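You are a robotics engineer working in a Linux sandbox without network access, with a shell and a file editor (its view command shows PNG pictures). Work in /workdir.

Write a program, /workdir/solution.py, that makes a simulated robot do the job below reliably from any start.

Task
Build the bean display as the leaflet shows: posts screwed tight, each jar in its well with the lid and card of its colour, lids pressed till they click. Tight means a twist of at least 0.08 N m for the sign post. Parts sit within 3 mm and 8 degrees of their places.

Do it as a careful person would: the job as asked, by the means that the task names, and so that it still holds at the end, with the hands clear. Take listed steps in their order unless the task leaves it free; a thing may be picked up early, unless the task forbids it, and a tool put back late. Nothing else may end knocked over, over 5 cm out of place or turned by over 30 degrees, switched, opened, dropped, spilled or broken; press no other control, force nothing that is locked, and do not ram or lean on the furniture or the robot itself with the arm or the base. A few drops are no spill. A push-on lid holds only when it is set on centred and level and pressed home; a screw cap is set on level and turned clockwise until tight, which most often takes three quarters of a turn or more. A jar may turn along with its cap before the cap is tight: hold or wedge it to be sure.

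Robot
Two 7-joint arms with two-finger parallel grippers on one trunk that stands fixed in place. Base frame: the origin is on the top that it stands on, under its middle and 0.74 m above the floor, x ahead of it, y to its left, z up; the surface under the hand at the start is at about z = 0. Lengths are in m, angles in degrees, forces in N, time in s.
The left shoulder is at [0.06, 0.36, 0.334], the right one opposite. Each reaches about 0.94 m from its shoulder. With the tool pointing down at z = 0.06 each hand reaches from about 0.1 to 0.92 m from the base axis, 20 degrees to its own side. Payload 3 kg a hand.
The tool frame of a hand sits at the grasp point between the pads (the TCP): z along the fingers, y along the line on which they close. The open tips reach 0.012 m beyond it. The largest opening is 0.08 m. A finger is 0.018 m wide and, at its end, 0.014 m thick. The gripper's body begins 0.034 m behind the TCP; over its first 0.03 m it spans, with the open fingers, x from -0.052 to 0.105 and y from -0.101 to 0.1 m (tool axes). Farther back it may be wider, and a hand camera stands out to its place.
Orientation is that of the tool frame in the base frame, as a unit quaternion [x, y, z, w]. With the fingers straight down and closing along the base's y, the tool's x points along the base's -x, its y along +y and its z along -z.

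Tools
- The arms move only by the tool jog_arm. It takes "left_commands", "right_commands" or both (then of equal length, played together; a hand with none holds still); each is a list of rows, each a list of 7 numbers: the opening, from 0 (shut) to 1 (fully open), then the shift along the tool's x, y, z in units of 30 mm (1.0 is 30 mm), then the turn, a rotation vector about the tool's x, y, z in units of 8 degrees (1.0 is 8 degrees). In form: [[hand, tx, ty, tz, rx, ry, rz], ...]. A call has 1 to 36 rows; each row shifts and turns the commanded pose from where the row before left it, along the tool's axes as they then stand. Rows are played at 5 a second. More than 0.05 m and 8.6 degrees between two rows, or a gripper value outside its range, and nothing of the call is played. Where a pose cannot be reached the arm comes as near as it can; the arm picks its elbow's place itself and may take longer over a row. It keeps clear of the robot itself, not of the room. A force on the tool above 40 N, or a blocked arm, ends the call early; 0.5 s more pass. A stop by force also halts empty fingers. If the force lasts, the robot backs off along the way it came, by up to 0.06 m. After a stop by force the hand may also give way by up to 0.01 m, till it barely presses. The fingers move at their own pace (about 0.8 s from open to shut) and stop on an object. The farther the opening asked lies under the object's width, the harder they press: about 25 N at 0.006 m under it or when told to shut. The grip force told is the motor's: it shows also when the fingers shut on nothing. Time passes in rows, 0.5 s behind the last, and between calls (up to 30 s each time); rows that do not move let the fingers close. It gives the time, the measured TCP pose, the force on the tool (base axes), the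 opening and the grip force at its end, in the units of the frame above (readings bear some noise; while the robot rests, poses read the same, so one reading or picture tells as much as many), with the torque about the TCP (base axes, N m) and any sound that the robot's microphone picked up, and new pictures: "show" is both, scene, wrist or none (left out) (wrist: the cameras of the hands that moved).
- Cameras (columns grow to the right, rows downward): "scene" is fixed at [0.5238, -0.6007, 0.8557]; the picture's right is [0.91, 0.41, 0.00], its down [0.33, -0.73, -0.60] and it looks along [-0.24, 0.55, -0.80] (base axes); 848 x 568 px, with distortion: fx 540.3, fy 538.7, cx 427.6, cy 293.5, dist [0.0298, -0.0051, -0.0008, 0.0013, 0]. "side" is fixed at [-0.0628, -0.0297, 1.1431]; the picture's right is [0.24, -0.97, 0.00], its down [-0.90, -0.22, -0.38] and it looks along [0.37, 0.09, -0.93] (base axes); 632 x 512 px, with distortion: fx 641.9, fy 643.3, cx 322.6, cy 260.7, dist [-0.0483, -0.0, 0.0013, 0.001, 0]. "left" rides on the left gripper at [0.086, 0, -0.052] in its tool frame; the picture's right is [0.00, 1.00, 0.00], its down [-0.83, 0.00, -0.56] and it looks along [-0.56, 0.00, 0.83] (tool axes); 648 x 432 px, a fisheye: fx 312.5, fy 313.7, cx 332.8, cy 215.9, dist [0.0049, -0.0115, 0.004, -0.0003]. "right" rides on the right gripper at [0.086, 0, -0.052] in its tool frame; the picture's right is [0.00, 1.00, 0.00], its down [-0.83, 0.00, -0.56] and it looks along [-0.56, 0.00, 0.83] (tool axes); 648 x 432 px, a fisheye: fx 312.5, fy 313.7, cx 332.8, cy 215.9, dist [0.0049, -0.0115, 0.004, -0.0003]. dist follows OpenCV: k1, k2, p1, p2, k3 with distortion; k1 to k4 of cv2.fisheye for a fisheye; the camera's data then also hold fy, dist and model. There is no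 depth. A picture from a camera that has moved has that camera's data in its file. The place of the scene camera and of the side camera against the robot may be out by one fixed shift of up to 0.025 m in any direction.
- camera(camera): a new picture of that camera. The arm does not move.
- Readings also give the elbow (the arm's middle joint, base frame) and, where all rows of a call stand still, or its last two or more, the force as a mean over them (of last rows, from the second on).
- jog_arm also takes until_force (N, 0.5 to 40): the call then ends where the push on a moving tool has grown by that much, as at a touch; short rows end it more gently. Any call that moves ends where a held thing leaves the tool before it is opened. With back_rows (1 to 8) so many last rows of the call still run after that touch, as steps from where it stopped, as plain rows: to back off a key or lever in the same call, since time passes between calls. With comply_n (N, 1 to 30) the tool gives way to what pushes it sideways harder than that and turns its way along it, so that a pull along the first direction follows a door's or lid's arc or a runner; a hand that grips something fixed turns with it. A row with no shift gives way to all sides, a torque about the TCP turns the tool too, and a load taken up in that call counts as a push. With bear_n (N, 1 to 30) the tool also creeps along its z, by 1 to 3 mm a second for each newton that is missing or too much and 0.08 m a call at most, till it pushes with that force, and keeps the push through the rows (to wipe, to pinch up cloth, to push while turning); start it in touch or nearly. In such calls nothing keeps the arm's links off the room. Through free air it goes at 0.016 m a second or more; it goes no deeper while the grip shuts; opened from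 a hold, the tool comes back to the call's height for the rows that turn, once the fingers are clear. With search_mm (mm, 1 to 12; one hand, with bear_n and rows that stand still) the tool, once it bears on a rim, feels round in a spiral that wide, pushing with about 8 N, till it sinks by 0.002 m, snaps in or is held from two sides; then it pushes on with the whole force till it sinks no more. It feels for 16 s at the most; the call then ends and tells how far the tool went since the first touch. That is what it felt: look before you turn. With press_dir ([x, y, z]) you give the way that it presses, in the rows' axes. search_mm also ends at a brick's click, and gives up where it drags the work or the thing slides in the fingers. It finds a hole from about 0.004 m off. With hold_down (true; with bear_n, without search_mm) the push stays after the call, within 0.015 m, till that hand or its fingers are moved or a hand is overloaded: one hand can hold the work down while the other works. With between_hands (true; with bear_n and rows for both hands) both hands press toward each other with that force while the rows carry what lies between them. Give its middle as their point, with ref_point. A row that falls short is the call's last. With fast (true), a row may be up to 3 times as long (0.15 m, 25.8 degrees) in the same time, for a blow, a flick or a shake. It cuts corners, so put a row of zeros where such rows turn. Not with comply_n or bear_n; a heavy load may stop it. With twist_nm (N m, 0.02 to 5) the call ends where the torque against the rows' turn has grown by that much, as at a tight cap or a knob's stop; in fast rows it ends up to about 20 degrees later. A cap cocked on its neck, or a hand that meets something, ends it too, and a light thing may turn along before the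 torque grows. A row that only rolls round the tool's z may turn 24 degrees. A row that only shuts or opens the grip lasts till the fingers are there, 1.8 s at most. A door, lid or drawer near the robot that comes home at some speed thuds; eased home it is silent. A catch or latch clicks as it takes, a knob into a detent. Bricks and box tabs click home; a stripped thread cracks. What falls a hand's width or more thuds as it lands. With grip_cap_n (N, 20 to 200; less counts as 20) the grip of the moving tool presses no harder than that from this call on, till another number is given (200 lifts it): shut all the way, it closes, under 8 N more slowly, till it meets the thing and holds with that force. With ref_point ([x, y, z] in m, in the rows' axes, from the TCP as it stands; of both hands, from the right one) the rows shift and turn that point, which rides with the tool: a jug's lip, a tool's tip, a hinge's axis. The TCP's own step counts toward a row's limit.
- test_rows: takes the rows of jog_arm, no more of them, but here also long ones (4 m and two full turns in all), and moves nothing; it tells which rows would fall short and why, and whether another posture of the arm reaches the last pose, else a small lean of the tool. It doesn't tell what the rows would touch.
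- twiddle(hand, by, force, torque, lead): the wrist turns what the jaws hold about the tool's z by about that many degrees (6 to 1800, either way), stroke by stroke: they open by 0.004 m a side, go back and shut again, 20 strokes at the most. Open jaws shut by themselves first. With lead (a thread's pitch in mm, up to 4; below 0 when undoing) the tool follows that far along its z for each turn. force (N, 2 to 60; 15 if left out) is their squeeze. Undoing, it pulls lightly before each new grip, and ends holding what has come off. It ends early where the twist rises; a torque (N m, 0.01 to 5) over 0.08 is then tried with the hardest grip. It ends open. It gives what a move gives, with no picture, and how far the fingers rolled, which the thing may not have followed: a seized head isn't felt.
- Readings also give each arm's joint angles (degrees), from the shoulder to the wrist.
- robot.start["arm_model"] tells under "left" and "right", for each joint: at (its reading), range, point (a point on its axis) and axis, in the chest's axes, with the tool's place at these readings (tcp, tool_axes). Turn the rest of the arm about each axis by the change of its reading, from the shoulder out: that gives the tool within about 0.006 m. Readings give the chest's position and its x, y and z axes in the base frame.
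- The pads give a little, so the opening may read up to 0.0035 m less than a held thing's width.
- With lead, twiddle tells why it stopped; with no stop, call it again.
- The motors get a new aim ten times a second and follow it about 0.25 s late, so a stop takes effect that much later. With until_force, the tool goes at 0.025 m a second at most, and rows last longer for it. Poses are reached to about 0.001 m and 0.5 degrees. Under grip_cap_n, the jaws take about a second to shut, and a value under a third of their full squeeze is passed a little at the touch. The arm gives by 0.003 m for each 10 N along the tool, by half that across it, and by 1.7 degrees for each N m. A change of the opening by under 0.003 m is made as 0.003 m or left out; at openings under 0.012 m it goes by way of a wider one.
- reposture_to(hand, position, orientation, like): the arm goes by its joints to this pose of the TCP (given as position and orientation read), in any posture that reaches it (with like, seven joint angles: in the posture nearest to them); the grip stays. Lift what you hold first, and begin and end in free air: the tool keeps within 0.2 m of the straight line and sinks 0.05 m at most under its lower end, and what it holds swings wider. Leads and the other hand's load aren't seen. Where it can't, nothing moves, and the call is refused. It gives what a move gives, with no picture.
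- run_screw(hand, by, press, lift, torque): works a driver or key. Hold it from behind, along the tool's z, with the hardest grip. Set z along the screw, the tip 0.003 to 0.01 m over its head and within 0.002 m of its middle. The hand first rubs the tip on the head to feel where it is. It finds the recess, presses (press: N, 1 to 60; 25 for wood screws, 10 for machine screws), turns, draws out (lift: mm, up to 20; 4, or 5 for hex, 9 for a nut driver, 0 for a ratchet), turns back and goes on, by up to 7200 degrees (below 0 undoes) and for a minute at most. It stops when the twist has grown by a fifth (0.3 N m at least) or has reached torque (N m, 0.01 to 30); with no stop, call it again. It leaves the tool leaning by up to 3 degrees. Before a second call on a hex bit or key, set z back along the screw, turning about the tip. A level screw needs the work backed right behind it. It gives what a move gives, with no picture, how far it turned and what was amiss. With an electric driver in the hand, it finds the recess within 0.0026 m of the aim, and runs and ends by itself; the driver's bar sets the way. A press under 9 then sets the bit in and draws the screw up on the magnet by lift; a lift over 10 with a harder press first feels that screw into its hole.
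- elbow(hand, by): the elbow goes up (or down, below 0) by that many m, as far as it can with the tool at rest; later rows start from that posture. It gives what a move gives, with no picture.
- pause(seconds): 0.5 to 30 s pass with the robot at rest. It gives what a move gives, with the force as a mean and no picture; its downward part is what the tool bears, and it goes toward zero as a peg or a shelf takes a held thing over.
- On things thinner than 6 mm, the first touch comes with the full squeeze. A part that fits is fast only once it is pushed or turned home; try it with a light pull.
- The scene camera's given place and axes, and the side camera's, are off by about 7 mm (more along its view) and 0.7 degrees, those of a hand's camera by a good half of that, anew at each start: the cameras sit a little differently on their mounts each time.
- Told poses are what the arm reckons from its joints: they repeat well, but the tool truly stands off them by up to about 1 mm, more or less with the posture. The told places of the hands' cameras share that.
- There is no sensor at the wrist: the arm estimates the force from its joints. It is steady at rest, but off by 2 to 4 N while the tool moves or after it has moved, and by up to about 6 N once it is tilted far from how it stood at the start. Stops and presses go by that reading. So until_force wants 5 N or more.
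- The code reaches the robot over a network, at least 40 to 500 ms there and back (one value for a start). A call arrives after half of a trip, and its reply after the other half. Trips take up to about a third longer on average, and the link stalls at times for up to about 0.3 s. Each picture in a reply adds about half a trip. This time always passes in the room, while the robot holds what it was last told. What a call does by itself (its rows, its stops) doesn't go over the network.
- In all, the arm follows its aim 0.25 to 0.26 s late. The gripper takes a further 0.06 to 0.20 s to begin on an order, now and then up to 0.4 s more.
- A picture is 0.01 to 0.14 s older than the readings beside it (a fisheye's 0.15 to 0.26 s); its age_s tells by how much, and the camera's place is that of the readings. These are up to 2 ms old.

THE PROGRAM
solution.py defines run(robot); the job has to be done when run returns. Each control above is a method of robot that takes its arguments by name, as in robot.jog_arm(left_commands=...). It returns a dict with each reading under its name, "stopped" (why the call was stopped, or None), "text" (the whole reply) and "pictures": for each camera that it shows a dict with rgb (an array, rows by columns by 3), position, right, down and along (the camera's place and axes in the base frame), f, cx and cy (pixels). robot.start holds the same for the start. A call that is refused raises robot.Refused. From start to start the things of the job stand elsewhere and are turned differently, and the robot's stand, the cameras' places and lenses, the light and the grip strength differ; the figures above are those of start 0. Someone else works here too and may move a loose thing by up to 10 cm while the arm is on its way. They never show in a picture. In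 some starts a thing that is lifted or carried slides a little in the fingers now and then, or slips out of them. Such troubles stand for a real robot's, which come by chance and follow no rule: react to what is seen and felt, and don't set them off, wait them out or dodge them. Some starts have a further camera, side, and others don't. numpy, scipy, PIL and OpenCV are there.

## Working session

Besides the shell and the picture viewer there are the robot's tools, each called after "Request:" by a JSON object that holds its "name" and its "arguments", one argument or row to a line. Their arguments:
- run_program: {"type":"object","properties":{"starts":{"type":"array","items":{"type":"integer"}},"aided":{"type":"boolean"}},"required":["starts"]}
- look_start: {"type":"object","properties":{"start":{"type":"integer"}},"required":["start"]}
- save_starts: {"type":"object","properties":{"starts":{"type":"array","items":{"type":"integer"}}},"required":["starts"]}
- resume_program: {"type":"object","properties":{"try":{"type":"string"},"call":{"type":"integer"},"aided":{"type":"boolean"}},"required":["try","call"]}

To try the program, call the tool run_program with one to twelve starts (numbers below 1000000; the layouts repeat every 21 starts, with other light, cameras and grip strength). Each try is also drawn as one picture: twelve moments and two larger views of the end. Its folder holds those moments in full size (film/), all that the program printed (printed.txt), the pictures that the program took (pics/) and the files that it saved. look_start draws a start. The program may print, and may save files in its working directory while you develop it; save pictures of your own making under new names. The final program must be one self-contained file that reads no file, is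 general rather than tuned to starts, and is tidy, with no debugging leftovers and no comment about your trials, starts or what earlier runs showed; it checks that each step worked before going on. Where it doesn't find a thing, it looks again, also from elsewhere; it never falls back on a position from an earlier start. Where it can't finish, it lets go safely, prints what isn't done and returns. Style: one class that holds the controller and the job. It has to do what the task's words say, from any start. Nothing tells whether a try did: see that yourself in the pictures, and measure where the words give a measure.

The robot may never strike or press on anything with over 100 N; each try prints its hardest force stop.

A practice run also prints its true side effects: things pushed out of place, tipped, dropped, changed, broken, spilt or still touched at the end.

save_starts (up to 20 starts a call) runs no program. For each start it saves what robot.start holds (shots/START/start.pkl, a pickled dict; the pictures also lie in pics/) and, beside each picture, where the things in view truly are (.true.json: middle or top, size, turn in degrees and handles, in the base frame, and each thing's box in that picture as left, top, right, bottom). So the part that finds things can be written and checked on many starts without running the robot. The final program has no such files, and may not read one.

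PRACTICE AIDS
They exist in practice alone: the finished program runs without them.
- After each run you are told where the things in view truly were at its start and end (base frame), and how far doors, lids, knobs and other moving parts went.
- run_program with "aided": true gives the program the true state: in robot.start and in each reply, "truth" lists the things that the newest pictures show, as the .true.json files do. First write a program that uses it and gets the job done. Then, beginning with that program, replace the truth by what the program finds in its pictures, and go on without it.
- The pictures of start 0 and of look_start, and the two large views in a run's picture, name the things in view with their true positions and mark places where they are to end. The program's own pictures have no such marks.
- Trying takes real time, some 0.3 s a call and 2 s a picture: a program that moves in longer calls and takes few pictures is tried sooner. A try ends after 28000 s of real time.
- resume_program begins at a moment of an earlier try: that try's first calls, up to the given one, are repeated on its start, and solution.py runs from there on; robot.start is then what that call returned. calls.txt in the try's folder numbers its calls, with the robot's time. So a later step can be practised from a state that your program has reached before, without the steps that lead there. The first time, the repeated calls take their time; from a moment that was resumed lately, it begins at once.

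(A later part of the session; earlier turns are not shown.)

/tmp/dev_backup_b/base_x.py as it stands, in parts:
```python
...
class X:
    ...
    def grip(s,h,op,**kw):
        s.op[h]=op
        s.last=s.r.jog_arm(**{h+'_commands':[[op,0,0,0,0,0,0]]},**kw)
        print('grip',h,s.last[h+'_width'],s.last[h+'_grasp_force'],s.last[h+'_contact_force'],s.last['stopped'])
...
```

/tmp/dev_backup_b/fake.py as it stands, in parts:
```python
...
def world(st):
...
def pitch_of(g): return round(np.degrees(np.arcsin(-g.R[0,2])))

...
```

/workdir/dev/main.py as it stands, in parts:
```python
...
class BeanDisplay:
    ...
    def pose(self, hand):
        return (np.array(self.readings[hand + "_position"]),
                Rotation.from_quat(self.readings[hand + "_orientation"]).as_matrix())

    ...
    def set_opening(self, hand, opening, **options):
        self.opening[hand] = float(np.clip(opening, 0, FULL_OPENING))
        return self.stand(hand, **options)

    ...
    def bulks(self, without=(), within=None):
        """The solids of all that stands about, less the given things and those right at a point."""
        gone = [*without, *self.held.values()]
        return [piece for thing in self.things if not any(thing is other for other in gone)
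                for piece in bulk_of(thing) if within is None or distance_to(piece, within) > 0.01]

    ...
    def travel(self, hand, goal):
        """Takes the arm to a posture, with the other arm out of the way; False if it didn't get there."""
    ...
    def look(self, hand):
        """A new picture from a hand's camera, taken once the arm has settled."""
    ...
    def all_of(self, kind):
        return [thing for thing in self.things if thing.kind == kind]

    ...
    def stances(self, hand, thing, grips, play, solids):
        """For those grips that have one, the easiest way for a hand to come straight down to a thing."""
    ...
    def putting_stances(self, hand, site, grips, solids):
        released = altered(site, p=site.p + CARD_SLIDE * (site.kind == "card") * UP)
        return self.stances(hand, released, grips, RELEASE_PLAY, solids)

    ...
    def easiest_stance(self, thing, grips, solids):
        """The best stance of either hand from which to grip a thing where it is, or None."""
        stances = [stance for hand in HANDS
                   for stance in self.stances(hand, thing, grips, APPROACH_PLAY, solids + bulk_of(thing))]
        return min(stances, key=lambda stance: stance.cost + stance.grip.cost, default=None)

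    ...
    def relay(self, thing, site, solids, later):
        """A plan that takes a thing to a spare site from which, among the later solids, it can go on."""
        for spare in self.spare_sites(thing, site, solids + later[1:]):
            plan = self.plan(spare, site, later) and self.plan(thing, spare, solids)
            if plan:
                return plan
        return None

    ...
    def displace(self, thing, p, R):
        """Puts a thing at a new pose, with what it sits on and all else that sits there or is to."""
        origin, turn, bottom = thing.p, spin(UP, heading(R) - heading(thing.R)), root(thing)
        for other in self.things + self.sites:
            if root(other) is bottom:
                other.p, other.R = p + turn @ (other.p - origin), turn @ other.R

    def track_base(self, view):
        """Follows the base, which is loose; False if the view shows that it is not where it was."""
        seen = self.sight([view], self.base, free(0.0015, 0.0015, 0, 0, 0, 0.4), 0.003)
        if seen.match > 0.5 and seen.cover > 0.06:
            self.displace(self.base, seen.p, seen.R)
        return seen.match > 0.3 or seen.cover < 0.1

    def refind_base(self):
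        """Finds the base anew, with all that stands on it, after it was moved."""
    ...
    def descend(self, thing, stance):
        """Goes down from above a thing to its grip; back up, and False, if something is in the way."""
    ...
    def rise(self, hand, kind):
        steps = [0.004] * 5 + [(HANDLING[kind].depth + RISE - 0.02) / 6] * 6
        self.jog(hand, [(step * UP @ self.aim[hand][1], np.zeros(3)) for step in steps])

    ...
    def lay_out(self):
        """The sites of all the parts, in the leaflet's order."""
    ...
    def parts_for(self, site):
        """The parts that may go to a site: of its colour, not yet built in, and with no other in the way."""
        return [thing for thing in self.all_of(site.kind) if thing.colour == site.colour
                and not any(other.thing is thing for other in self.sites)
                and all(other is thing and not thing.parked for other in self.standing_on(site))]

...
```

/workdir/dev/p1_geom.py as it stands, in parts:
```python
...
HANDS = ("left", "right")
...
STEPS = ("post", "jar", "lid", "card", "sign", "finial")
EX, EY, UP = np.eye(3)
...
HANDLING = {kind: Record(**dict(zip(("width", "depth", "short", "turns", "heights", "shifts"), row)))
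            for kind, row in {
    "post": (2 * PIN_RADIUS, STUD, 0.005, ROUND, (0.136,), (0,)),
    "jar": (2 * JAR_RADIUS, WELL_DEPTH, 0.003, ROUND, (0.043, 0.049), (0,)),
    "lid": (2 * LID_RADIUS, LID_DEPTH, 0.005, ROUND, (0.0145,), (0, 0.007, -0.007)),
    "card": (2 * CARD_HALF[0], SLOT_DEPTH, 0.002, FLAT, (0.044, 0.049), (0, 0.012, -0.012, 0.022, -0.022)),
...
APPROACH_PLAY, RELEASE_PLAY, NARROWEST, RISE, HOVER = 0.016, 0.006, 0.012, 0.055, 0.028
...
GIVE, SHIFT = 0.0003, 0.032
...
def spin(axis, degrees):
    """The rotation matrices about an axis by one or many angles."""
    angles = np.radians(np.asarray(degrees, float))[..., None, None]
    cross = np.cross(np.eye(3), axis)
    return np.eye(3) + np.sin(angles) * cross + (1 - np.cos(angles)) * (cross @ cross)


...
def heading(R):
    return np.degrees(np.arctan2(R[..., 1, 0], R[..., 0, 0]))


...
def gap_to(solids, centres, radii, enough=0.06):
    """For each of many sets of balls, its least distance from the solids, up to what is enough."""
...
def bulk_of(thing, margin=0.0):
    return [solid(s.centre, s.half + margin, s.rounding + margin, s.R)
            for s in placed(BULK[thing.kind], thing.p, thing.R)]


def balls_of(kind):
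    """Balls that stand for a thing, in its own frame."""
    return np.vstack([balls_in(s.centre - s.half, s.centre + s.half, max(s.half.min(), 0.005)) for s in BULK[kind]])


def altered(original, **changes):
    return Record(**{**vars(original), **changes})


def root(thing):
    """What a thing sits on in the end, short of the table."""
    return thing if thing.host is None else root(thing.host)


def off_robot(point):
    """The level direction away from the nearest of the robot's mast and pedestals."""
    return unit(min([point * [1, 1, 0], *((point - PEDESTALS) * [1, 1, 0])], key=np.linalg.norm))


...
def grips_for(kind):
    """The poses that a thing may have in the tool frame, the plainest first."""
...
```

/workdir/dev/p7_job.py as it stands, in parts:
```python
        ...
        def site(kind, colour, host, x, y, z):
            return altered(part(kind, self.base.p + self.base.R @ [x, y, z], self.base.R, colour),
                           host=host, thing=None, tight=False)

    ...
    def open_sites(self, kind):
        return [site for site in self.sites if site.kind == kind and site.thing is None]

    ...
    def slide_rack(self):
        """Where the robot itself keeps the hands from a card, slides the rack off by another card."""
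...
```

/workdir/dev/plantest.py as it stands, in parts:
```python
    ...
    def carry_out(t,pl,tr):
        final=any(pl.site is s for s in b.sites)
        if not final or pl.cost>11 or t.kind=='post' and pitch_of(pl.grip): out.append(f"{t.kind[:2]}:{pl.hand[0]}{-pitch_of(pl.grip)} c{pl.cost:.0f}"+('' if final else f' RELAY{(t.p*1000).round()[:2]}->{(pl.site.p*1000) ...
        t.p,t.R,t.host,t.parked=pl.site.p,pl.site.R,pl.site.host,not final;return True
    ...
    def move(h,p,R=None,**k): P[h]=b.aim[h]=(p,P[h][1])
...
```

```bash
cd /workdir/dev; cat p7_job.py p9_run.py e_head.py e_all.py plantest.py fake.py build.sh res.sh
```

```text
    # ------------------------------------------------------------------------------------- the job

    def lay_out(self):
        """The sites of all the parts, in the leaflet's order."""
        def site(kind, colour, host, x, y, z):
            return altered(part(kind, self.base.p + self.base.R @ [x, y, z], self.base.R, colour),
                           host=host, thing=None, tight=False)

        stations, ends, floor = list(zip(self.order, STATIONS)), (HOLE_Y, -HOLE_Y), BASE_TOP - WELL_DEPTH
        posts = [site("post", None, self.base, HOLE_X, y, BASE_TOP) for y in ends]
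        jars = [site("jar", colour, self.base, WELL_X, y, floor) for colour, y in stations]
        lids = [site("lid", jar.colour, jar, WELL_X, y, floor + JAR_HEIGHT - LID_DEPTH)
                for jar, y in zip(jars, STATIONS)]
        cards = [site("card", colour, self.base, SLOT_X, y, BASE_TOP - SLOT_DEPTH) for colour, y in stations]
        finials = [site("finial", None, post, HOLE_X, y, BASE_TOP + WOOD + PIN - FINIAL_DEPTH)
                   for post, y in zip(posts, ends)]
        self.sites = [*posts, *jars, *lids, *cards, site("sign", None, self.base, HOLE_X, 0, BASE_TOP + WOOD), *finials]

    def open_sites(self, kind):
        return [site for site in self.sites if site.kind == kind and site.thing is None]

    def parts_for(self, site):
        """The parts that may go to a site: of its colour, not yet built in, and with no other in the way."""
        return [thing for thing in self.all_of(site.kind) if thing.colour == site.colour
                and not any(other.thing is thing for other in self.sites)
                and all(other is thing and not thing.parked for other in self.standing_on(site))]

    def clear_ahead(self):
        """Moves parts that the growing display would hem in to open table."""
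        for number, kind in enumerate(STEPS):
            earlier = [site for site in self.sites if site.kind in STEPS[:number]]
            gone = [thing for thing in self.things if thing.kind in STEPS[:number]]
            for thing in self.all_of(kind) if kind in ("lid", "sign", "finial") else ():
                later = self.solids(gone + [thing]) + [piece for site in earlier for piece in bulk_of(site)]
                site = next(site for site in self.sites if (site.kind, site.colour) == (kind, thing.colour))
                if not any(self.easiest_stance(thing, grips, later)
                           for grips in (grips_for(kind)[:3], grips_for(kind)[3:])):
                    for trusting in (False, True):
                        plan = self.relay(thing, site, self.solids([thing]), later)
                        if plan is None or self.carry_out(thing, plan, trusting):
                            break

    def drag(self, hand, host, point):
        """Slides the rack or the base, which the fingers have hold of, so that a point gets clear of the robot."""
        shifts, balls = SHIFT * spin(UP, [0, 30, -30, 55, -55]) @ off_robot(point), balls_of(host.kind)
        others = self.bulks([thing for thing in self.things if root(thing) is host])
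        room = gap_to(others, (host.p + shifts)[:, None] + balls[:, :3] @ host.R.T, balls[:, 3])
        start = self.pose(hand)[0]
        self.move(hand, self.aim[hand][0] + shifts[np.argmax(np.minimum(room, 0.008))], step=0.004, until_force=14)
        self.displace(host, host.p + (self.pose(hand)[0] - start) * [1, 1, 0], host.R)

    def slide_base(self):
        """Where the robot itself keeps the hands from a card's slot, slides the empty base off by its well."""
        for jar, lid, card in zip(*map(self.open_sites, ("jar", "lid", "card"))):
            nearer = [altered(site, p=site.p - 0.003 * off_robot(card.p)) for site in (jar, lid, card)]
            solids = self.solids(self.things) + bulk_of(nearer[0]) + bulk_of(nearer[1])
            if any(self.putting_stances(hand, nearer[2], grips, solids)
                   for grips in (grips_for("card")[:8], grips_for("card")[8:]) for hand in HANDS):
                continue
            well = altered(jar, kind="well")
            stances = [stance for hand in HANDS
                       for stance in self.stances(hand, well, grips_for("well")[:1], 0, self.solids([self.base]))]
            for stance in sorted(stances, key=lambda stance: stance.cost):
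                if self.travel(stance.hand, stance.above):
                    self.set_opening(stance.hand, HANDLING["well"].width)
                    if self.track_base(self.look(stance.hand)) and self.descend(altered(jar, kind="well"), stance):
                        self.drag(stance.hand, self.base, card.p)
                        self.rise(stance.hand, "well")
                    return self.refind_base()

    def slide_rack(self):
        """Where the robot itself keeps the hands from a card, slides the rack off by another card."""
        pairs = [(card, site) for site in self.open_sites("card") for card in self.parts_for(site)]
        stuck = [card for card, site in pairs if not (
            self.plan(card, site, self.solids([card])) or self.relay(card, site, *2 * [self.solids([card])]))]
        handles = [(card, self.easiest_stance(card, grips_for("card"), self.solids([card])))
                   for card, _ in pairs if stuck and card.host is stuck[0].host]
        for card, stance in sorted((pair for pair in handles if pair[1]), key=lambda pair: pair[1].cost):
            if self.reach(card, stance, False):
                hand, opening = stance.hand, self.opening[stance.hand]
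                self.set_opening(hand, 0, rows=2)
                self.drag(hand, card.host, stuck[0].p)
                self.set_opening(hand, opening, rows=2)
                self.rise(hand, "card")
                return

    def choose(self, sites):
        """The part to move next and its plan. One that needs a relay goes first, while seats are free."""
        direct = []
        for site in sites:
            pairs = [(thing, self.plan(thing, site, self.solids([thing]))) for thing in self.parts_for(site)]
            direct += [pair for pair in pairs if pair[1]]
            for thing, _ in pairs if not any(plan for _, plan in pairs) else ():
                plan = self.relay(thing, site, self.solids([thing]), self.solids([thing]))
                if plan:
                    return thing, plan

        def cost(pair):
            thing, plan = pair
            served = {id(other.site) for rival, other in direct if rival is not thing} - {id(plan.site)}
            return plan.cost - 20 * len(served) - 50 * (root(thing) is self.base)

        return min(direct, key=cost, default=None)

    def carry_out(self, thing, plan, trusting):
        """Takes a thing to the plan's site; where that fails, puts it back or finds out where it now is."""
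        hand = plan.hand
        if self.take(thing, plan, trusting) and self.put(hand, plan.site, plan.put):
            return True
        if self.held[hand] is not None and self.holds(hand, thing.kind) and self.put(hand, thing.origin, plan):
            return False
        if self.held[hand] is not None:
            if self.holds(hand, thing.kind):
                raise RuntimeError(f"a {thing.kind} could be neither seated nor put back")
            self.in_hands()
            self.held[hand] = None
        if not self.relocate(thing):
            raise RuntimeError(f"a {thing.kind} was lost")
        return False

    def finish(self, thing, site, hand):
        """Checks a part that was just let go on its site, and screws or presses it home; whether it is."""
        view = self.look(hand)
        if not self.track_base(view):
            self.refind_base()
        if not self.sits(thing, view):
            if not self.relocate(thing):
                raise RuntimeError(f"a {thing.kind} was lost")
            if np.linalg.norm(thing.p - site.p) > 0.005:
                return False
        for _ in range(2 * (site.kind == "post")):
            stance = not site.tight and self.easiest_stance(thing, grips_for("post")[:1], self.solids([thing]))
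            if stance and self.reach(thing, stance, True):
                site.tight = self.screw(stance.hand)
                self.rise(stance.hand, "post")
                self.track_base(self.look(stance.hand))
        if site.kind == "post" and not site.tight:
            raise RuntimeError("a post could not be screwed tight")
        if site.kind == "card":
            return self.travel(hand, self.last_stance.above) and self.press_home(hand, thing)
        return True

    def do_step(self, kind):
        """Builds in all the parts of one kind."""
        failed = None
        for _ in range(14):
            sites = self.open_sites(kind)
            choice = sites and self.choose(sites)
            if not choice:
                break
            thing, plan = choice
            if not self.carry_out(thing, plan, thing is failed):
                failed = thing
            elif any(plan.site is site for site in sites) and self.finish(thing, plan.site, plan.hand):
                plan.site.thing = thing
        if self.open_sites(kind):
            raise RuntimeError(f"no way was found to seat each {kind}")

    def assemble(self):
        for kind in STEPS:
            if kind == "card":
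                self.slide_rack()
            self.do_step(kind)

    def withdraw(self):
        """Sets down what a hand still holds, and takes both hands away from the work."""
        for hand, thing in self.held.items():
            if thing is not None:
                self.move(hand, self.aim[hand][0] * [1, 1, 0], step=0.01, until_force=7)
                self.let_go(hand)
        for hand in HANDS:
            self.give_way(hand, self.joints(self.mate(hand)))

    def build(self):
        try:
            self.survey()
            self.lay_out()
            self.slide_base()
            self.clear_ahead()
            self.assemble()
            print("The display is built.")
        except (RuntimeError, self.robot.Refused) as trouble:
            undone = [f"{site.colour or 'a'} {site.kind}" for site in self.sites if site.thing is None]
            print(f"Stopped, as {trouble}. Not built in: {', '.join(undone) or 'all parts'}.")
        self.withdraw()


def run(robot):
    BeanDisplay(robot).build()


import pickle, sys, traceback, time, base64, zlib
np.set_printoptions(precision=2,suppress=True,linewidth=200)
def mm(v): return (np.array(v)*1000).round(1)
def nm(t): return f"{t.colour or ''} {t.kind}".strip()
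def rd(b,h,tag=''): print(f'  [{b.n}]',tag,'tcp',mm(b.pose(h)[0]),'F',b.push(h),'w',b.width(h),'grip',b.readings[h+'_grasp_force'])
class Logged(BeanDisplay):
    def __init__(s,robot):
        super().__init__(robot);s.shots=[];s.n=0;s.cks=0
    def call(s,control,**a):
        try: r=super().call(control,**a)
        except s.robot.Refused as e:
            print(f'   [{s.n}] REFUSED {control}',e,a.get('hand'),np.array(a.get('like',[])),np.array(a.get('position',[])),'from',s.joints('left'),s.joints('right'));raise
        s.n+=1
        if r.get('stopped'):
            h=a.get('hand') or ('left' if 'left_commands' in a else 'right')
            print(f'   [{s.n}] {control}',h,r['stopped'].split(';')[0].replace('the force on the tool changed by as much as was asked','FORCE'),mm(s.pose(h)[0]),s.push(h))
        if r.get('heard'): print(f'   [{s.n}] heard',r['heard'])
        if 'search_mm' in a or control=='twiddle': print('      ',{k:v for k,v in r.items() if not k.startswith(('left','right','chest','pictures','text','arm_model','truth','stopped'))})
        return r
    def jog(s,hand,rows,**o):
        p,R=s.aim[hand]
        for shift,turn in rows: p,R=p+R@shift,R@turn_matrix(turn)
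        r=super().jog(hand,rows,**o);q,S=s.pose(hand)
        if not r['stopped'] and 'bear_n' not in o and sys._getframe(1).f_code.co_name!='bear' and (np.linalg.norm(q-p)>.003 or np.linalg.norm(turn_vector(S@R.T))>1.5):
            print(f'   [{s.n}] SHORT',hand,'by',mm(q-p),turn_vector(S@R.T),'at',mm(q),'q',s.joints(hand),'|',[l for l in r['text'].split('\n') if not l.startswith(('left_','right_','chest','clock')) and 'joints allow' not in l])
        return r
    def look(s,hand):
        v=super().look(hand);r=s.readings
        pic={**r['pictures'][hand],'rgb':cv2.imencode('.png',r['pictures'][hand]['rgb'])[1]}
        s.in_hands()
        s.shots.append(dict(tag=str(s.n),cam=hand,pic=pic,read={k:x for k,x in r.items() if k not in('pictures','truth','arm_model')},truth=r.get('truth'),things=pickle.dumps(s.things),held={h:(None if t is None else [i for i,u in enumerate(s.things) if u is t][0]) for h,t in s.held.items()}))
        return v
    def sight(s,views,thing,freedom,error,*a,**k):
        t=super().sight(views,thing,freedom,error,*a,**k)
        print(f'      #{len(s.shots)-1} {sys._getframe(1).f_code.co_name} {nm(thing)} m{t.match:.2f} c{t.cover:.2f} d{mm(t.p-thing.p)} r{turn_vector(t.R@thing.R.T)}')
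        return t
    def carry_out(s,thing,plan,*a):
        ckpt(s)
        print(f'== {nm(thing)} {mm(thing.p)} -> {mm(plan.site.p)} {plan.hand} pitch {-np.degrees(np.arcsin(-plan.grip.R[0,2])):.0f} grip {mm(-plan.grip.R.T@plan.grip.p)} cost {plan.cost:.1f} t={s.readings["clock"]:.0f} cpu={time.process_time():.0f}')
        r=super().carry_out(thing,plan,*a)
        if not r: print('   CARRY_OUT FAILED')
        return r
    def lower(s,hand,site,p,R):
        r=super().lower(hand,site,p,R);print(f'   [{s.n}] lower',r,'off',mm(s.pose(hand)[0]-p),'F',s.push(hand),'w',s.width(hand));return r
    def bear(s,hand,force,**o):
        p=s.pose(hand)[0];r=super().bear(hand,force,**o);print(f'   [{s.n}] bear',force,o,'sank',mm(r-p[2]),'went',mm(s.pose(hand)[0]-p),'F',s.push(hand));return r
    def press_home(s,hand,card):
        r=super().press_home(hand,card);print('   press_home',r,'top',mm(card.p[2]+.046));return r
    def sits(s,*a):
        r=super().sits(*a)
        if not r: print('   SITS FALSE')
        return r
    def relocate(s,thing):
        p=thing.p;r=super().relocate(thing);print('   RELOCATE',nm(thing),r,mm(thing.p-p));return r
    def drag(s,hand,host,point):
        p=host.p;super().drag(hand,host,point);print(f'   [{s.n}] DRAG',host.kind,mm(host.p-p),s.push(hand))
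    def refind_base(s):
        p,h=s.base.p,heading(s.base.R);super().refind_base();print('   REFIND BASE',mm(s.base.p-p),heading(s.base.R)-h)
    def travel(s,hand,goal):
        r=super().travel(hand,goal)
        if not r: print('   TRAVEL FAILED',hand,goal,'from',s.joints(hand))
        return r
    def state(s): return dict(things=s.things,mount=s.mount,grey=s.grey,order=s.order)
    def dump(s): pickle.dump(dict(shots=s.shots,**s.state()),open('data.pkl','wb'))
def ckpt(b,name=None):
    d={k:v for k,v in b.__dict__.items() if k not in('robot','shots','readings')}
    d['readings']={k:v for k,v in b.readings.items() if k not in('pictures','truth','arm_model')}
    pickle.dump((b.n,d),open(f'ck_{name or b.n}.pkl','wb'));print('-- ckpt',name or b.n,end=' ')
def restore(robot,blob):
    n,d=pickle.loads(zlib.decompress(base64.b64decode(blob)))
    b=Logged.__new__(Logged);b.balked={h:[] for h in HANDS};b.__dict__.update(d);b.robot=robot;b.shots=[];b.n=n;return b
def guarded(robot,f):
    out=sys.stdout;sys.stdout=open('log.txt','w',buffering=1);t0=time.process_time()
    b=restore(robot,STATE) if 'STATE' in globals() else Logged(robot)
    try: f(b)
    except Exception:
        traceback.print_exc(file=sys.stdout);print(traceback.format_exc().strip().split('\n')[-1],file=out)
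    b.dump();sys.stdout=out;print(len(b.shots),'pics;',b.n,'calls; cpu',round(time.process_time()-t0),'clock',b.readings['clock'])
def run(robot):
    def f(b):
        try:
            if not b.surveyed:
                b.survey();ckpt(b,'survey');print(b.order,[(mm(m[:3]),m[3:]) for m in b.mount.values()])
                for t in b.things: print(nm(t),mm(t.p),round(heading(t.R),1),round(t.match,2),round(t.cover,1))
            if not b.sites: b.lay_out()
            if b.open_sites('post'): b.slide_base();b.clear_ahead()
            b.assemble()
            ckpt(b,'end');print('DONE')
        finally:
            b.withdraw()
    guarded(robot,f)
from fake import *
for st in sys.argv[1:]:
    if "_" in st: b=state(st,"survey");b.sites=[]
    else: b,T=world(int(st))
    t0=time.time();out=[];b.lay_out()
    def carry_out(t,pl,tr):
        final=any(pl.site is s for s in b.sites)
        if not final or pl.cost>11 or t.kind=='post' and pitch_of(pl.grip): out.append(f"{t.kind[:2]}:{pl.hand[0]}{-pitch_of(pl.grip)} c{pl.cost:.0f}"+('' if final else f' RELAY{(t.p*1000).round()[:2]}->{(pl.site.p*1000).round()[:2]}'))
        t.p,t.R,t.host,t.parked=pl.site.p,pl.site.R,pl.site.host,not final;return True
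    P={h:b.pose(h) for h in HANDS}
    def move(h,p,R=None,**k): P[h]=b.aim[h]=(p,P[h][1])
    def drag(h,host,point):
        p=host.p;pose=b.pose;b.pose=lambda h:P[h];b.aim[h]=P[h];BeanDisplay.drag(b,h,host,point);b.pose=pose;out.append(f'SLIDE {host.kind} {((host.p-p)*1000).round()[:2]}')
    b.carry_out=carry_out;b.move=move;b.drag=drag
    for n in 'finish reach travel set_opening track_base look descend rise refind_base'.split(): setattr(b,n,lambda *a,**k:True)
    b.slide_base();b.clear_ahead();out.append(f'({time.time()-t0:.0f}s)')
    for k in STEPS:
        if k=='card': b.slide_rack()
        try: b.do_step(k)
        except RuntimeError as e: out.append('FAIL '+k+str([(t.p*1000).round()[:2] for t in b.all_of(k) if root(t) is not b.base]))
    print(st,b.base.p[:2],round(time.time()-t0),'s',' | '.join(out),flush=True)
from off import *
class Fake:
    class Refused(Exception): pass
    def __init__(s,st):
        s.start=pickle.load(open(f'/workdir/shots/{st}/start.pkl','rb'))
def world(st):
    b=BeanDisplay(Fake(st));T=truths(st)
    sg=[t for t in T if t[0]=='sign'][0][2]
    b.base=part('base',[0.255 if sg[0]>.34 else .205,0.03-0.05*round((0.03-sg[1])/.05),0]);b.things=[b.base]
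    lids=list(COLOURS)
    for k,c,p,yaw in T:
        if k=='post':
            d=spin(UP,yaw)@EX
            b.things+=[part('post',np.r_[p[:2],.018]),part('post',np.r_[p[:2],.018]+.06*d)]
        elif k=='lid': b.things.append(part(k,p*[1,1,0],colour=lids.pop()))
        elif k=='card': b.things.append(part(k,np.r_[p[:2],.005],spin(UP,yaw+90),c))
        elif k=='sign': b.things.append(part(k,p*[1,1,0],spin(UP,yaw+90)))
        else: b.things.append(part(k,p*[1,1,0],colour=c))
    posts, cards = b.all_of("post"), b.all_of("card")
    b.things += [part("holder", *midway(posts, posts[0].p - posts[1].p)),part("rack", *midway(cards, sum(card.R[:, 1] for card in cards))),part('leaflet',[b.base.p[0]+.245,b.base.p[1],0])]
    for t in posts: t.host=b.all_of('holder')[0]
    for t in cards: t.host=b.all_of('rack')[0]
    b.surveyed=True;b.order=list(COLOURS)
    return b,T
def steps(b):
    for t,y in zip(b.all_of('post'),(HOLE_Y,-HOLE_Y)): yield t,b.site('post',None,HOLE_X,y,BASE_TOP)
    for k,x,z in (('jar',WELL_X,BASE_TOP-WELL_DEPTH),('lid',WELL_X,BASE_TOP-WELL_DEPTH+JAR_HEIGHT-LID_DEPTH),('card',SLOT_X,BASE_TOP-SLOT_DEPTH)):
        for c,y in zip(b.order,STATIONS): yield [t for t in b.all_of(k) if t.colour==c][0],b.site(k,c,x,y,z)
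    yield b.all_of('sign')[0],b.site('sign',None,HOLE_X,0,BASE_TOP+WOOD)
    for t,y in zip(b.all_of('finial'),(HOLE_Y,-HOLE_Y)): yield t,b.site('finial',None,HOLE_X,y,BASE_TOP+WOOD+PIN-FINIAL_DEPTH)
def pitch_of(g): return round(np.degrees(np.arcsin(-g.R[0,2])))

def state(run,name):
    n,d=pickle.load(open(f'/workdir/runs/{run}/ck_{name}.pkl','rb'))
    b=BeanDisplay.__new__(BeanDisplay);b.__dict__.update(d);b.random=np.random.default_rng(0);return b
def one(b,k,c): return [t for t in b.all_of(k) if t.colour==c][0]
#!/bin/bash
# build.sh [experiment.py]  (experiment gets dev/e_head.py in front)
cd /workdir; cat dev/p[0-8]_*.py > dev/main.py
if [ -n "$1" ]; then cat dev/main.py dev/e_head.py dev/e_lib.py $1 > solution.py; else cat dev/main.py dev/p9_*.py > solution.py 2>/dev/null; fi
python3 -m py_compile solution.py
#!/bin/bash
# res.sh run ckptname exp.py : builds solution.py with the checkpoint embedded
cd /workdir; dev/build.sh $3
python3 - <<P
import base64,zlib,pickle
raw=open('runs/$1/ck_$2.pkl','rb').read()
open('solution.py','a').write('\nSTATE=%r\n'%base64.b64encode(zlib.compress(raw)).decode())
print('resume at call',pickle.loads(raw)[0])
P
```

```bash
cd /workdir/dev; ./build.sh dev/e_all.py; cat > t.py <<'E'
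from fake import *
for st in (3,2,4,0,11,12):
    b,T=world(st);b.lay_out()
    print(st,b.base.p)
    for jar,lid,card in zip(*map(b.open_sites,("jar","lid","card"))):
        for mode in (0,1):
          for m in (0,0.003,0.006):
            if mode==0:
                nearer=[altered(s,p=s.p-m*off_robot(card.p)) for s in (jar,lid,card)]
                solids=b.solids(b.things)+bulk_of(nearer[0])+bulk_of(nearer[1])
            else:
                sh=-m*off_robot(card.p)
                nearer=[altered(s,p=s.p+sh) for s in (jar,lid,card)]
                solids=b.solids(b.things)+[x for s in [b.base]+[s for s in b.sites if s.kind in('post','jar','lid')] for x in bulk_of(altered(s,p=s.p+sh))]
            r=[(h[0],pitch_of(s.grip),round(s.cost,1)) for h in HANDS for s in b.putting_stances(h,nearer[2],grips_for('card'),solids)]
            if len(r)<12: print('  ',(card.p*1000).round(),mode,m,len(r),r[:6])
E
OMP_NUM_THREADS=1 timeout 560 python3 t.py
```

```text
3 [ 0.2  -0.12  0.  ]
   [158.   6.  14.] 1 0 0 []
   [158.   6.  14.] 1 0.003 0 []
   [158.   6.  14.] 1 0.006 0 []
2 [ 0.26 -0.17  0.  ]
   [ 208. -296.   14.] 0 0.006 10 [('l', -42, np.float64(4.9)), ('l', -42, np.float64(4.8)), ('l', 42, np.float64(4.3)), ('l', 42, np.float64(4.3)), ('r', 42, np.float64(6.6)), ('r', 42, np.float64(6.6))]
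   [ 208. -296.   14.] 1 0 4 [('l', -42, np.float64(5.7)), ('l', 42, np.float64(5.3)), ('r', 42, np.float64(7.5)), ('r', -42, np.float64(7.0))]
   [ 208. -296.   14.] 1 0.003 4 [('l', -42, np.float64(6.2)), ('l', 42, np.float64(5.9)), ('r', 42, np.float64(8.1)), ('r', -42, np.float64(7.6))]
   [ 208. -296.   14.] 1 0.006 4 [('l', -42, np.float64(7.0)), ('l', 42, np.float64(6.7)), ('r', 42, np.float64(8.9)), ('r', -42, np.float64(8.5))]
4 [ 0.26 -0.17  0.  ]
   [ 208. -296.   14.] 0 0.006 10 [('l', -42, np.float64(4.9)), ('l', -42, np.float64(4.8)), ('l', 42, np.float64(4.3)), ('l', 42, np.float64(4.2)), ('r', 42, np.float64(6.6)), ('r', 42, np.float64(6.6))]
   [ 208. -296.   14.] 1 0 4 [('l', -42, np.float64(5.6)), ('l', 42, np.float64(5.3)), ('r', 42, np.float64(7.5)), ('r', -42, np.float64(7.0))]
   [ 208. -296.   14.] 1 0.003 4 [('l', -42, np.float64(6.1)), ('l', 42, np.float64(5.8)), ('r', 42, np.float64(8.1)), ('r', -42, np.float64(7.6))]
   [ 208. -296.   14.] 1 0.006 4 [('l', -42, np.float64(6.9)), ('l', 42, np.float64(6.6)), ('r', 42, np.float64(9.0)), ('r', -42, np.float64(8.5))]
0 [0.26 0.03 0.  ]
11 [0.26 0.13 0.  ]
12 [ 0.26 -0.17  0.  ]
   [ 208. -296.   14.] 0 0.006 10 [('l', -42, np.float64(4.9)), ('l', -42, np.float64(4.8)), ('l', 42, np.float64(4.3)), ('l', 42, np.float64(4.3)), ('r', 42, np.float64(6.6)), ('r', 42, np.float64(6.5))]
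   [ 208. -296.   14.] 1 0 4 [('l', -42, np.float64(5.6)), ('l', 42, np.float64(5.3)), ('r', 42, np.float64(7.5)), ('r', -42, np.float64(7.1))]
   [ 208. -296.   14.] 1 0.003 4 [('l', -42, np.float64(6.2)), ('l', 42, np.float64(5.9)), ('r', 42, np.float64(8.1)), ('r', -42, np.float64(7.6))]
   [ 208. -296.   14.] 1 0.006 4 [('l', -42, np.float64(7.0)), ('l', 42, np.float64(6.6)), ('r', 42, np.float64(8.9)), ('r', -42, np.float64(8.5))]
```

```bash
cd /workdir/dev; python3 - <<'E'
s=open('p7_job.py').read()
a=s.index('        for jar, lid, card in zip(*map(self.open_sites')
b=s.index('            well = altered(jar, kind="well")')
s=s[:a]+'''        built = [self.base, *(site for site in self.sites if site.kind in STEPS[:STEPS.index("card")])]
        for jar, card in zip(self.open_sites("jar"), self.open_sites("card")):
            slot, *nearer = [altered(site, p=site.p - 0.003 * off_robot(card.p)) for site in [card, *built]]
            solids = self.solids(self.things) + [piece for site in nearer for piece in bulk_of(site)]
            if any(self.putting_stances(hand, slot, grips, solids)
                   for grips in (grips_for("card")[:8], grips_for("card")[8:]) for hand in HANDS):
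                continue
'''+s[b:]
open('p7_job.py','w').write(s)
E
./build.sh dev/e_all.py; (OMP_NUM_THREADS=1 timeout 560 python3 plantest.py 3 025_start14 &  OMP_NUM_THREADS=1 timeout 560 python3 plantest.py 2 17; wait)
```

```text
2 [ 0.26 -0.17] 37 s (3s) | ca:r42 c12
3 [ 0.22 -0.09] 48 s SLIDE base [17. 27.] | (3s) | po:l15 c4 | li:r52 c13 | SLIDE rack [ 27. -17.] | FAIL card[array([ 316., -516.])]
17 [ 0.26 -0.02] 45 s (2s)
025_start14 [ 0.26 -0.17] 49 s (2s) | ca:r42 c12
```

```bash
cd /workdir/dev; cat > t.py <<'E'
from fake import *
b,T=world(3);b.lay_out()
for t in b.things: print(t.kind,t.colour,(t.p*1000).round(),round(heading(t.R)))
for sh in ((0.017,0.027),(0.032,0),(0.027,-0.017),(0.04,0),(0.03,-0.03)):
    b,T=world(3);b.lay_out()
    b.displace(b.base,b.base.p+[*sh,0],b.base.R)
    for k in ('post','jar','lid'):
        for s in b.open_sites(k):
            t=b.parts_for(s)[0];t.p=s.p;t.host=s.host;s.thing=t
    for s in b.open_sites('card')[:1]:
        t=b.parts_for(s)[0];sol=b.solids([t])
        print(sh,t.colour,(t.p*1000).round(),(s.p*1000).round())
        for h in HANDS:
            print('  take',h,[(pitch_of(x.grip),int(round(1000*(x.grip.R.T@x.grip.p)[1])),round(x.cost,1)) for x in b.stances(h,t,grips_for('card'),APPROACH_PLAY,sol+bulk_of(t))][:8])
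            print('  put',h,[(pitch_of(x.grip),int(round(1000*(x.grip.R.T@x.grip.p)[1])),float(round(x.cost,1))) for x in b.putting_stances(h,s,grips_for('card'),sol)][:8])
E
OMP_NUM_THREADS=1 timeout 560 python3 t.py
```

```text
base None [ 205. -120.    0.] 0
jar red [389.  49.   0.] 0
card red [ 289. -499.    5.] -6
jar green [178. 257.   0.] 0
card green [ 297. -420.    5.] -6
jar blue [ 32. 211.   0.] 0
card blue [ 344. -505.    5.] -6
jar yellow [ 8. 99.  0.] 0
card yellow [ 352. -425.    5.] -6
finial None [ 94. -82.   0.] 0
finial None [281. 349.   0.] 0
sign None [ 314. -123.    0.] -1
lid yellow [ 199. -506.    0.] 0
lid blue [379. -38.   0.] 0
lid green [ 195. -382.    0.] 0
lid red [ 376. -329.    0.] 0
post None [262. 187.  18.] 0
post None [268. 127.  18.] 0
holder None [265. 157.   0.] 6
rack None [ 320. -462.    0.] -6
leaflet None [ 450. -120.    0.] 0
(0.017, 0.027) red [ 289. -499.    5.] [175.  33.  14.]
  take left []
  put left []
  take right [(-30, 12, np.float64(1.1)), (-30, 22, np.float64(1.6)), (0, 22, np.float64(3.3)), (-30, 22, np.float64(1.6)), (0, 22, np.float64(3.2)), (0, -22, np.float64(3.2)), (0, -22, np.float64(3.1)), (15, -22, np.float64(2.9))]
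  put right []
(0.032, 0) red [ 289. -499.    5.] [190.   6.  14.]
  take left []
  put left [(42, 12, 7.2), (-42, -12, 5.7), (0, 22, 5.0), (-30, -12, 5.0), (30, 12, 4.7), (15, -22, 4.7), (42, 12, 4.3), (42, 22, 4.1)]
  take right [(0, 22, np.float64(3.3)), (0, 22, np.float64(3.2)), (0, -22, np.float64(3.2)), (0, -22, np.float64(3.1)), (15, -22, np.float64(2.9)), (15, -22, np.float64(2.9)), (-15, 22, np.float64(2.8)), (-15, 22, np.float64(2.8))]
  put right [(0, -22, 5.3), (-30, -12, 5.2), (30, 12, 5.2), (15, -22, 4.5), (-15, 22, 4.3), (0, -22, 4.2), (0, 22, 3.8), (30, 22, 3.3)]
(0.027, -0.017) red [ 289. -499.    5.] [185. -11.  14.]
  take left []
  put left [(42, 12, 7.2), (-42, -12, 5.7), (-30, -12, 5.2), (-15, 22, 5.1), (0, 22, 5.1), (15, -22, 4.9), (30, 12, 4.9), (42, 12, 4.3)]
  take right [(0, 22, np.float64(3.3)), (0, 22, np.float64(3.2)), (0, -22, np.float64(3.2)), (0, -22, np.float64(3.1)), (15, -22, np.float64(2.9)), (15, -22, np.float64(2.9)), (-15, 22, np.float64(2.8)), (-15, 22, np.float64(2.8))]
  put right [(0, -22, 5.8), (30, 12, 5.3), (15, -22, 4.8), (-15, 22, 4.6), (0, -22, 4.6), (-15, -22, 4.3), (0, 22, 4.2), (-15, -22, 4.0)]
(0.04, 0) red [ 289. -499.    5.] [198.   6.  14.]
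  take left []
  put left [(42, 12, 7.2), (-42, -12, 5.6), (0, 22, 5.1), (-30, -12, 4.9), (15, -22, 4.7), (30, 12, 4.7), (42, 12, 4.3), (42, 22, 4.1)]
  take right [(0, 22, np.float64(3.3)), (0, 22, np.float64(3.2)), (0, -22, np.float64(3.2)), (0, -22, np.float64(3.1)), (15, -22, np.float64(2.9)), (15, -22, np.float64(2.9)), (-15, 22, np.float64(2.8)), (-15, 22, np.float64(2.8))]
  put right [(-30, -12, 6.5), (30, 12, 6.0), (0, -22, 5.6), (-30, -12, 5.1), (30, 12, 4.9), (15, -22, 4.5), (0, -22, 4.4), (-15, 22, 4.3)]
(0.03, -0.03) red [ 289. -499.    5.] [188. -24.  14.]
  take left []
  put left [(42, 12, 7.1), (-42, -12, 5.6), (-30, -12, 4.9), (-15, 22, 4.8), (30, 12, 4.7), (15, -22, 4.6), (0, 22, 4.4), (42, 12, 4.3)]
  take right [(0, 22, np.float64(3.3)), (0, 22, np.float64(3.2)), (0, -22, np.float64(3.2)), (0, -22, np.float64(3.1)), (15, -22, np.float64(2.9)), (15, -22, np.float64(2.9)), (-15, 22, np.float64(2.8)), (-15, 22, np.float64(2.8))]
  put right [(0, -22, 5.9), (30, 12, 5.0), (0, -22, 4.7), (15, -22, 4.6), (-15, 22, 4.4), (0, 22, 4.1), (-15, -22, 4.1), (15, 22, 3.7)]
```

Request:
{"name": "look_start", "arguments": {
  "start": 3
}}

```text
clock: 0.0
left_position: [0.5233, 0.1987, 0.2587]
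left_orientation: [0.0, 1.0, 0.0, 0.0]
left_contact_force: [0.0, 0.0, 0.0]
left_moment: [0.0, 0.0, 0.0]
left_width: 0.0801
left_grasp_force: 0.1
left_joint angles: [-0.8, -4.6, 19.9, 135.3, 2.1, 49.1, 17.7]
left_elbow: [0.1119, 0.3329, 0.6551]
right_position: [0.5732, -0.3601, 0.2587]
right_orientation: [-0.001, 1.0, 0.0, 0.0]
right_contact_force: [0.0, 0.0, 0.0]
right_moment: [0.0, 0.0, 0.0]
right_width: 0.0801
right_grasp_force: 0.1
right_joint angles: [-0.4, -0.7, 0.5, 131.0, 0.0, 49.7, 0.0]
right_elbow: [0.1389, -0.36, 0.6511]
chest position: [-0.0, -0.0, 0.334]
chest axes: [[1.0, 0.0, 0.0], [0.0, 1.0, 0.0], [0.0, 0.0, 1.0]]
pictures: runs/026_start3/pics/000_scene.png, runs/026_start3/pics/000_right.png, runs/026_start3/pics/000_left.png, runs/026_start3/pics/000_side.png
```

View /workdir/runs/026_start3/pics/000_side.png

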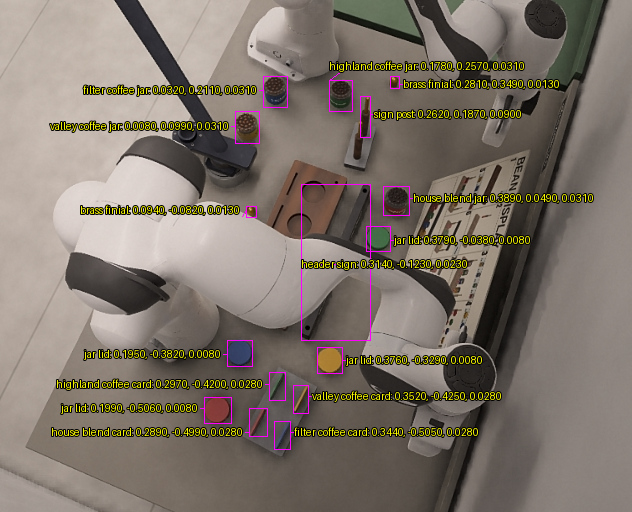

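View /workdir/runs/026_start3/pics/000_scene.png

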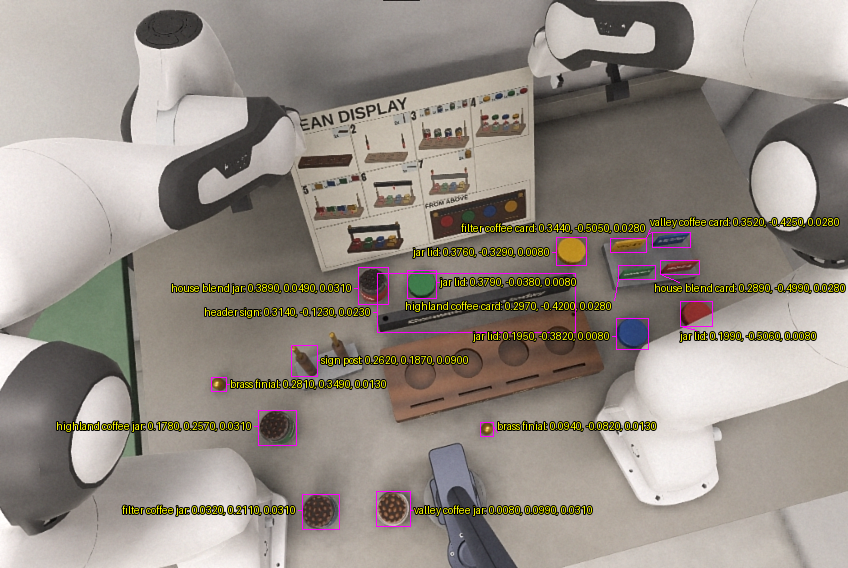

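```bash
cd /workdir/dev; python3 - <<'E'
s=open('p7_job.py').read()
a=s.index('    def drag(self')
b=s.index('    def slide_rack(self')
s=s[:a]+'''    def slides(self, host, point):
        """The shifts of the rack or the base that take a point away from the robot, the roomiest first."""
        shifts, balls = SHIFT * spin(UP, [0, 30, -30, 55, -55]) @ off_robot(point), balls_of(host.kind)
        others = self.bulks([thing for thing in self.things if root(thing) is host])
        room = gap_to(others, (host.p + shifts)[:, None] + balls[:, :3] @ host.R.T, balls[:, 3])
        return shifts[np.argsort(-np.minimum(room, 0.008), kind="stable")]

    def drag(self, hand, host, shift):
        """Slides the rack or the base, which the fingers have hold of."""
        start = self.pose(hand)[0]
        self.move(hand, self.aim[hand][0] + shift, step=0.004, until_force=14)
        self.displace(host, host.p + (self.pose(hand)[0] - start) * [1, 1, 0], host.R)

    def slot_in_reach(self, slot, shift):
        """Whether a card could be put in its slot, with some room to spare, if the base were shifted."""
        built = [self.base, *(site for site in self.sites if site.kind in STEPS[:STEPS.index("card")])]
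        slot, *built = [altered(site, p=site.p + shift - 0.003 * off_robot(slot.p)) for site in [slot, *built]]
        solids = self.solids(self.things) + [piece for site in built for piece in bulk_of(site)]
        return any(self.putting_stances(hand, slot, grips, solids)
                   for grips in (grips_for("card")[:8], grips_for("card")[8:]) for hand in HANDS)

    def slide_base(self):
        """Where the robot itself keeps the hands from a card's slot, slides the empty base off by its well."""
        for jar, slot in zip(self.open_sites("jar"), self.open_sites("card")):
            shift = next((shift for shift in [np.zeros(3), *self.slides(self.base, slot.p)]
                          if self.slot_in_reach(slot, shift)), np.zeros(3))
            stances = [stance for hand in HANDS if shift.any() for stance in self.stances(
                hand, altered(jar, kind="well"), grips_for("well")[:1], 0, self.solids([self.base]))]
            for stance in sorted(stances, key=lambda stance: stance.cost):
                if self.travel(stance.hand, stance.above):
                    self.set_opening(stance.hand, HANDLING["well"].width)
                    if self.track_base(self.look(stance.hand)) and self.descend(altered(jar, kind="well"), stance):
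                        self.drag(stance.hand, self.base, shift)
                        self.rise(stance.hand, "well")
                    return self.refind_base()

'''+s[b:]
s=s.replace('self.drag(hand, card.host, stuck[0].p)','self.drag(hand, card.host, self.slides(card.host, stuck[0].p)[0])')
open('p7_job.py','w').write(s)
E
./build.sh dev/e_all.py; (OMP_NUM_THREADS=1 timeout 560 python3 plantest.py 3 &  OMP_NUM_THREADS=1 timeout 560 python3 plantest.py 2 ; wait)
```

```text
2 [ 0.26 -0.17] 40 s (3s) | ca:r42 c12
3 [ 0.22 -0.15] 108 s SLIDE base [ 19. -25.] | (15s) | po:l15 c4 | FAIL lid[array([ 195., -382.])]
```

```bash
cd /workdir/dev; python3 - <<'E'
s=open('p7_job.py').read()
a=s.index('    def clear_ahead(self')
b=s.index('    def slides(self')
s=s[:a]+'''    def built_before(self, kind, shift):
        """The solids that the display will have when a kind's turn comes, if the base is shifted so."""
        built = [self.base, *(site for site in self.sites if site.kind in STEPS[:STEPS.index(kind)])]
        return [piece for site in built for piece in bulk_of(altered(site, p=site.p + shift))]

    def clear_ahead(self, shift):
        """Moves parts that the growing display would hem in to open table."""
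        for kind in ("lid", "sign", "finial"):
            gone = [thing for thing in self.things if thing.kind in STEPS[:STEPS.index(kind)]]
            for thing in self.all_of(kind):
                later = self.solids(gone + [thing]) + self.built_before(kind, shift)
                site = next(site for site in self.sites if (site.kind, site.colour) == (kind, thing.colour))
                if not any(self.easiest_stance(thing, grips, later)
                           for grips in (grips_for(kind)[:3], grips_for(kind)[3:])):
                    for trusting in (False, True):
                        plan = self.relay(thing, altered(site, p=site.p + shift), self.solids([thing]), later)
                        if plan is None or self.carry_out(thing, plan, trusting):
                            break

'''+s[b:]
a=s.index('    def slot_in_reach(self')
b=s.index('    def slide_rack(self')
s=s[:a]+'''    def slot_in_reach(self, slot, shift):
        """Whether a card could be put in its slot, with some room to spare, if the base were shifted so."""
        shift = shift - 0.003 * off_robot(slot.p)
        solids = self.solids(self.things) + self.built_before("card", shift)
        return any(self.putting_stances(hand, altered(slot, p=slot.p + shift), grips, solids)
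                   for grips in (grips_for("card")[:8], grips_for("card")[8:]) for hand in HANDS)

    def slide_base(self, jar, shift):
        """Slides the empty base, with the fingers in a jar's well."""
        stances = [stance for hand in HANDS for stance in self.stances(
            hand, altered(jar, kind="well"), grips_for("well")[:1], 0, self.solids([self.base]))]
        for stance in sorted(stances, key=lambda stance: stance.cost):
            if self.travel(stance.hand, stance.above):
                self.set_opening(stance.hand, HANDLING["well"].width)
                if self.track_base(self.look(stance.hand)) and self.descend(altered(jar, kind="well"), stance):
                    self.drag(stance.hand, self.base, shift)
                    self.rise(stance.hand, "well")
                return self.refind_base()

    def make_room(self):
        """Slides the base off where the robot itself keeps the hands from a slot, and clears its surroundings."""
        still = np.zeros(3)
        for jar, slot in zip(self.open_sites("jar"), self.open_sites("card")):
            shifts = [still, *self.slides(self.base, slot.p)]
            shift = next((shift for shift in shifts if self.slot_in_reach(slot, shift)), still)
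            if shift is not still:
                self.clear_ahead(shift)
                self.slide_base(jar, shift)
        self.clear_ahead(still)

'''+s[b:]
s=s.replace('''            self.slide_base()
            self.clear_ahead()
''','''            self.make_room()
''')
open('p7_job.py','w').write(s)
for f in ('e_all.py','plantest.py'):
    s=open(f).read().replace('b.slide_base();b.clear_ahead()','b.make_room()');open(f,'w').write(s)
E
./build.sh dev/e_all.py; (OMP_NUM_THREADS=1 timeout 560 python3 plantest.py 3 &  OMP_NUM_THREADS=1 timeout 560 python3 plantest.py 12 1 ; wait)
```

```text
12 [ 0.26 -0.17] 48 s (4s) | ca:r42 c12
3 [ 0.22 -0.15] 58 s li:l-30 c7 RELAY[ 195. -382.]->[400. 220.] | SLIDE base [ 19. -25.] | (8s) | po:l15 c4
1 [ 0.26 -0.12] 48 s li:l-15 c7 RELAY[ 246. -377.]->[360. 200.] | (7s)
```

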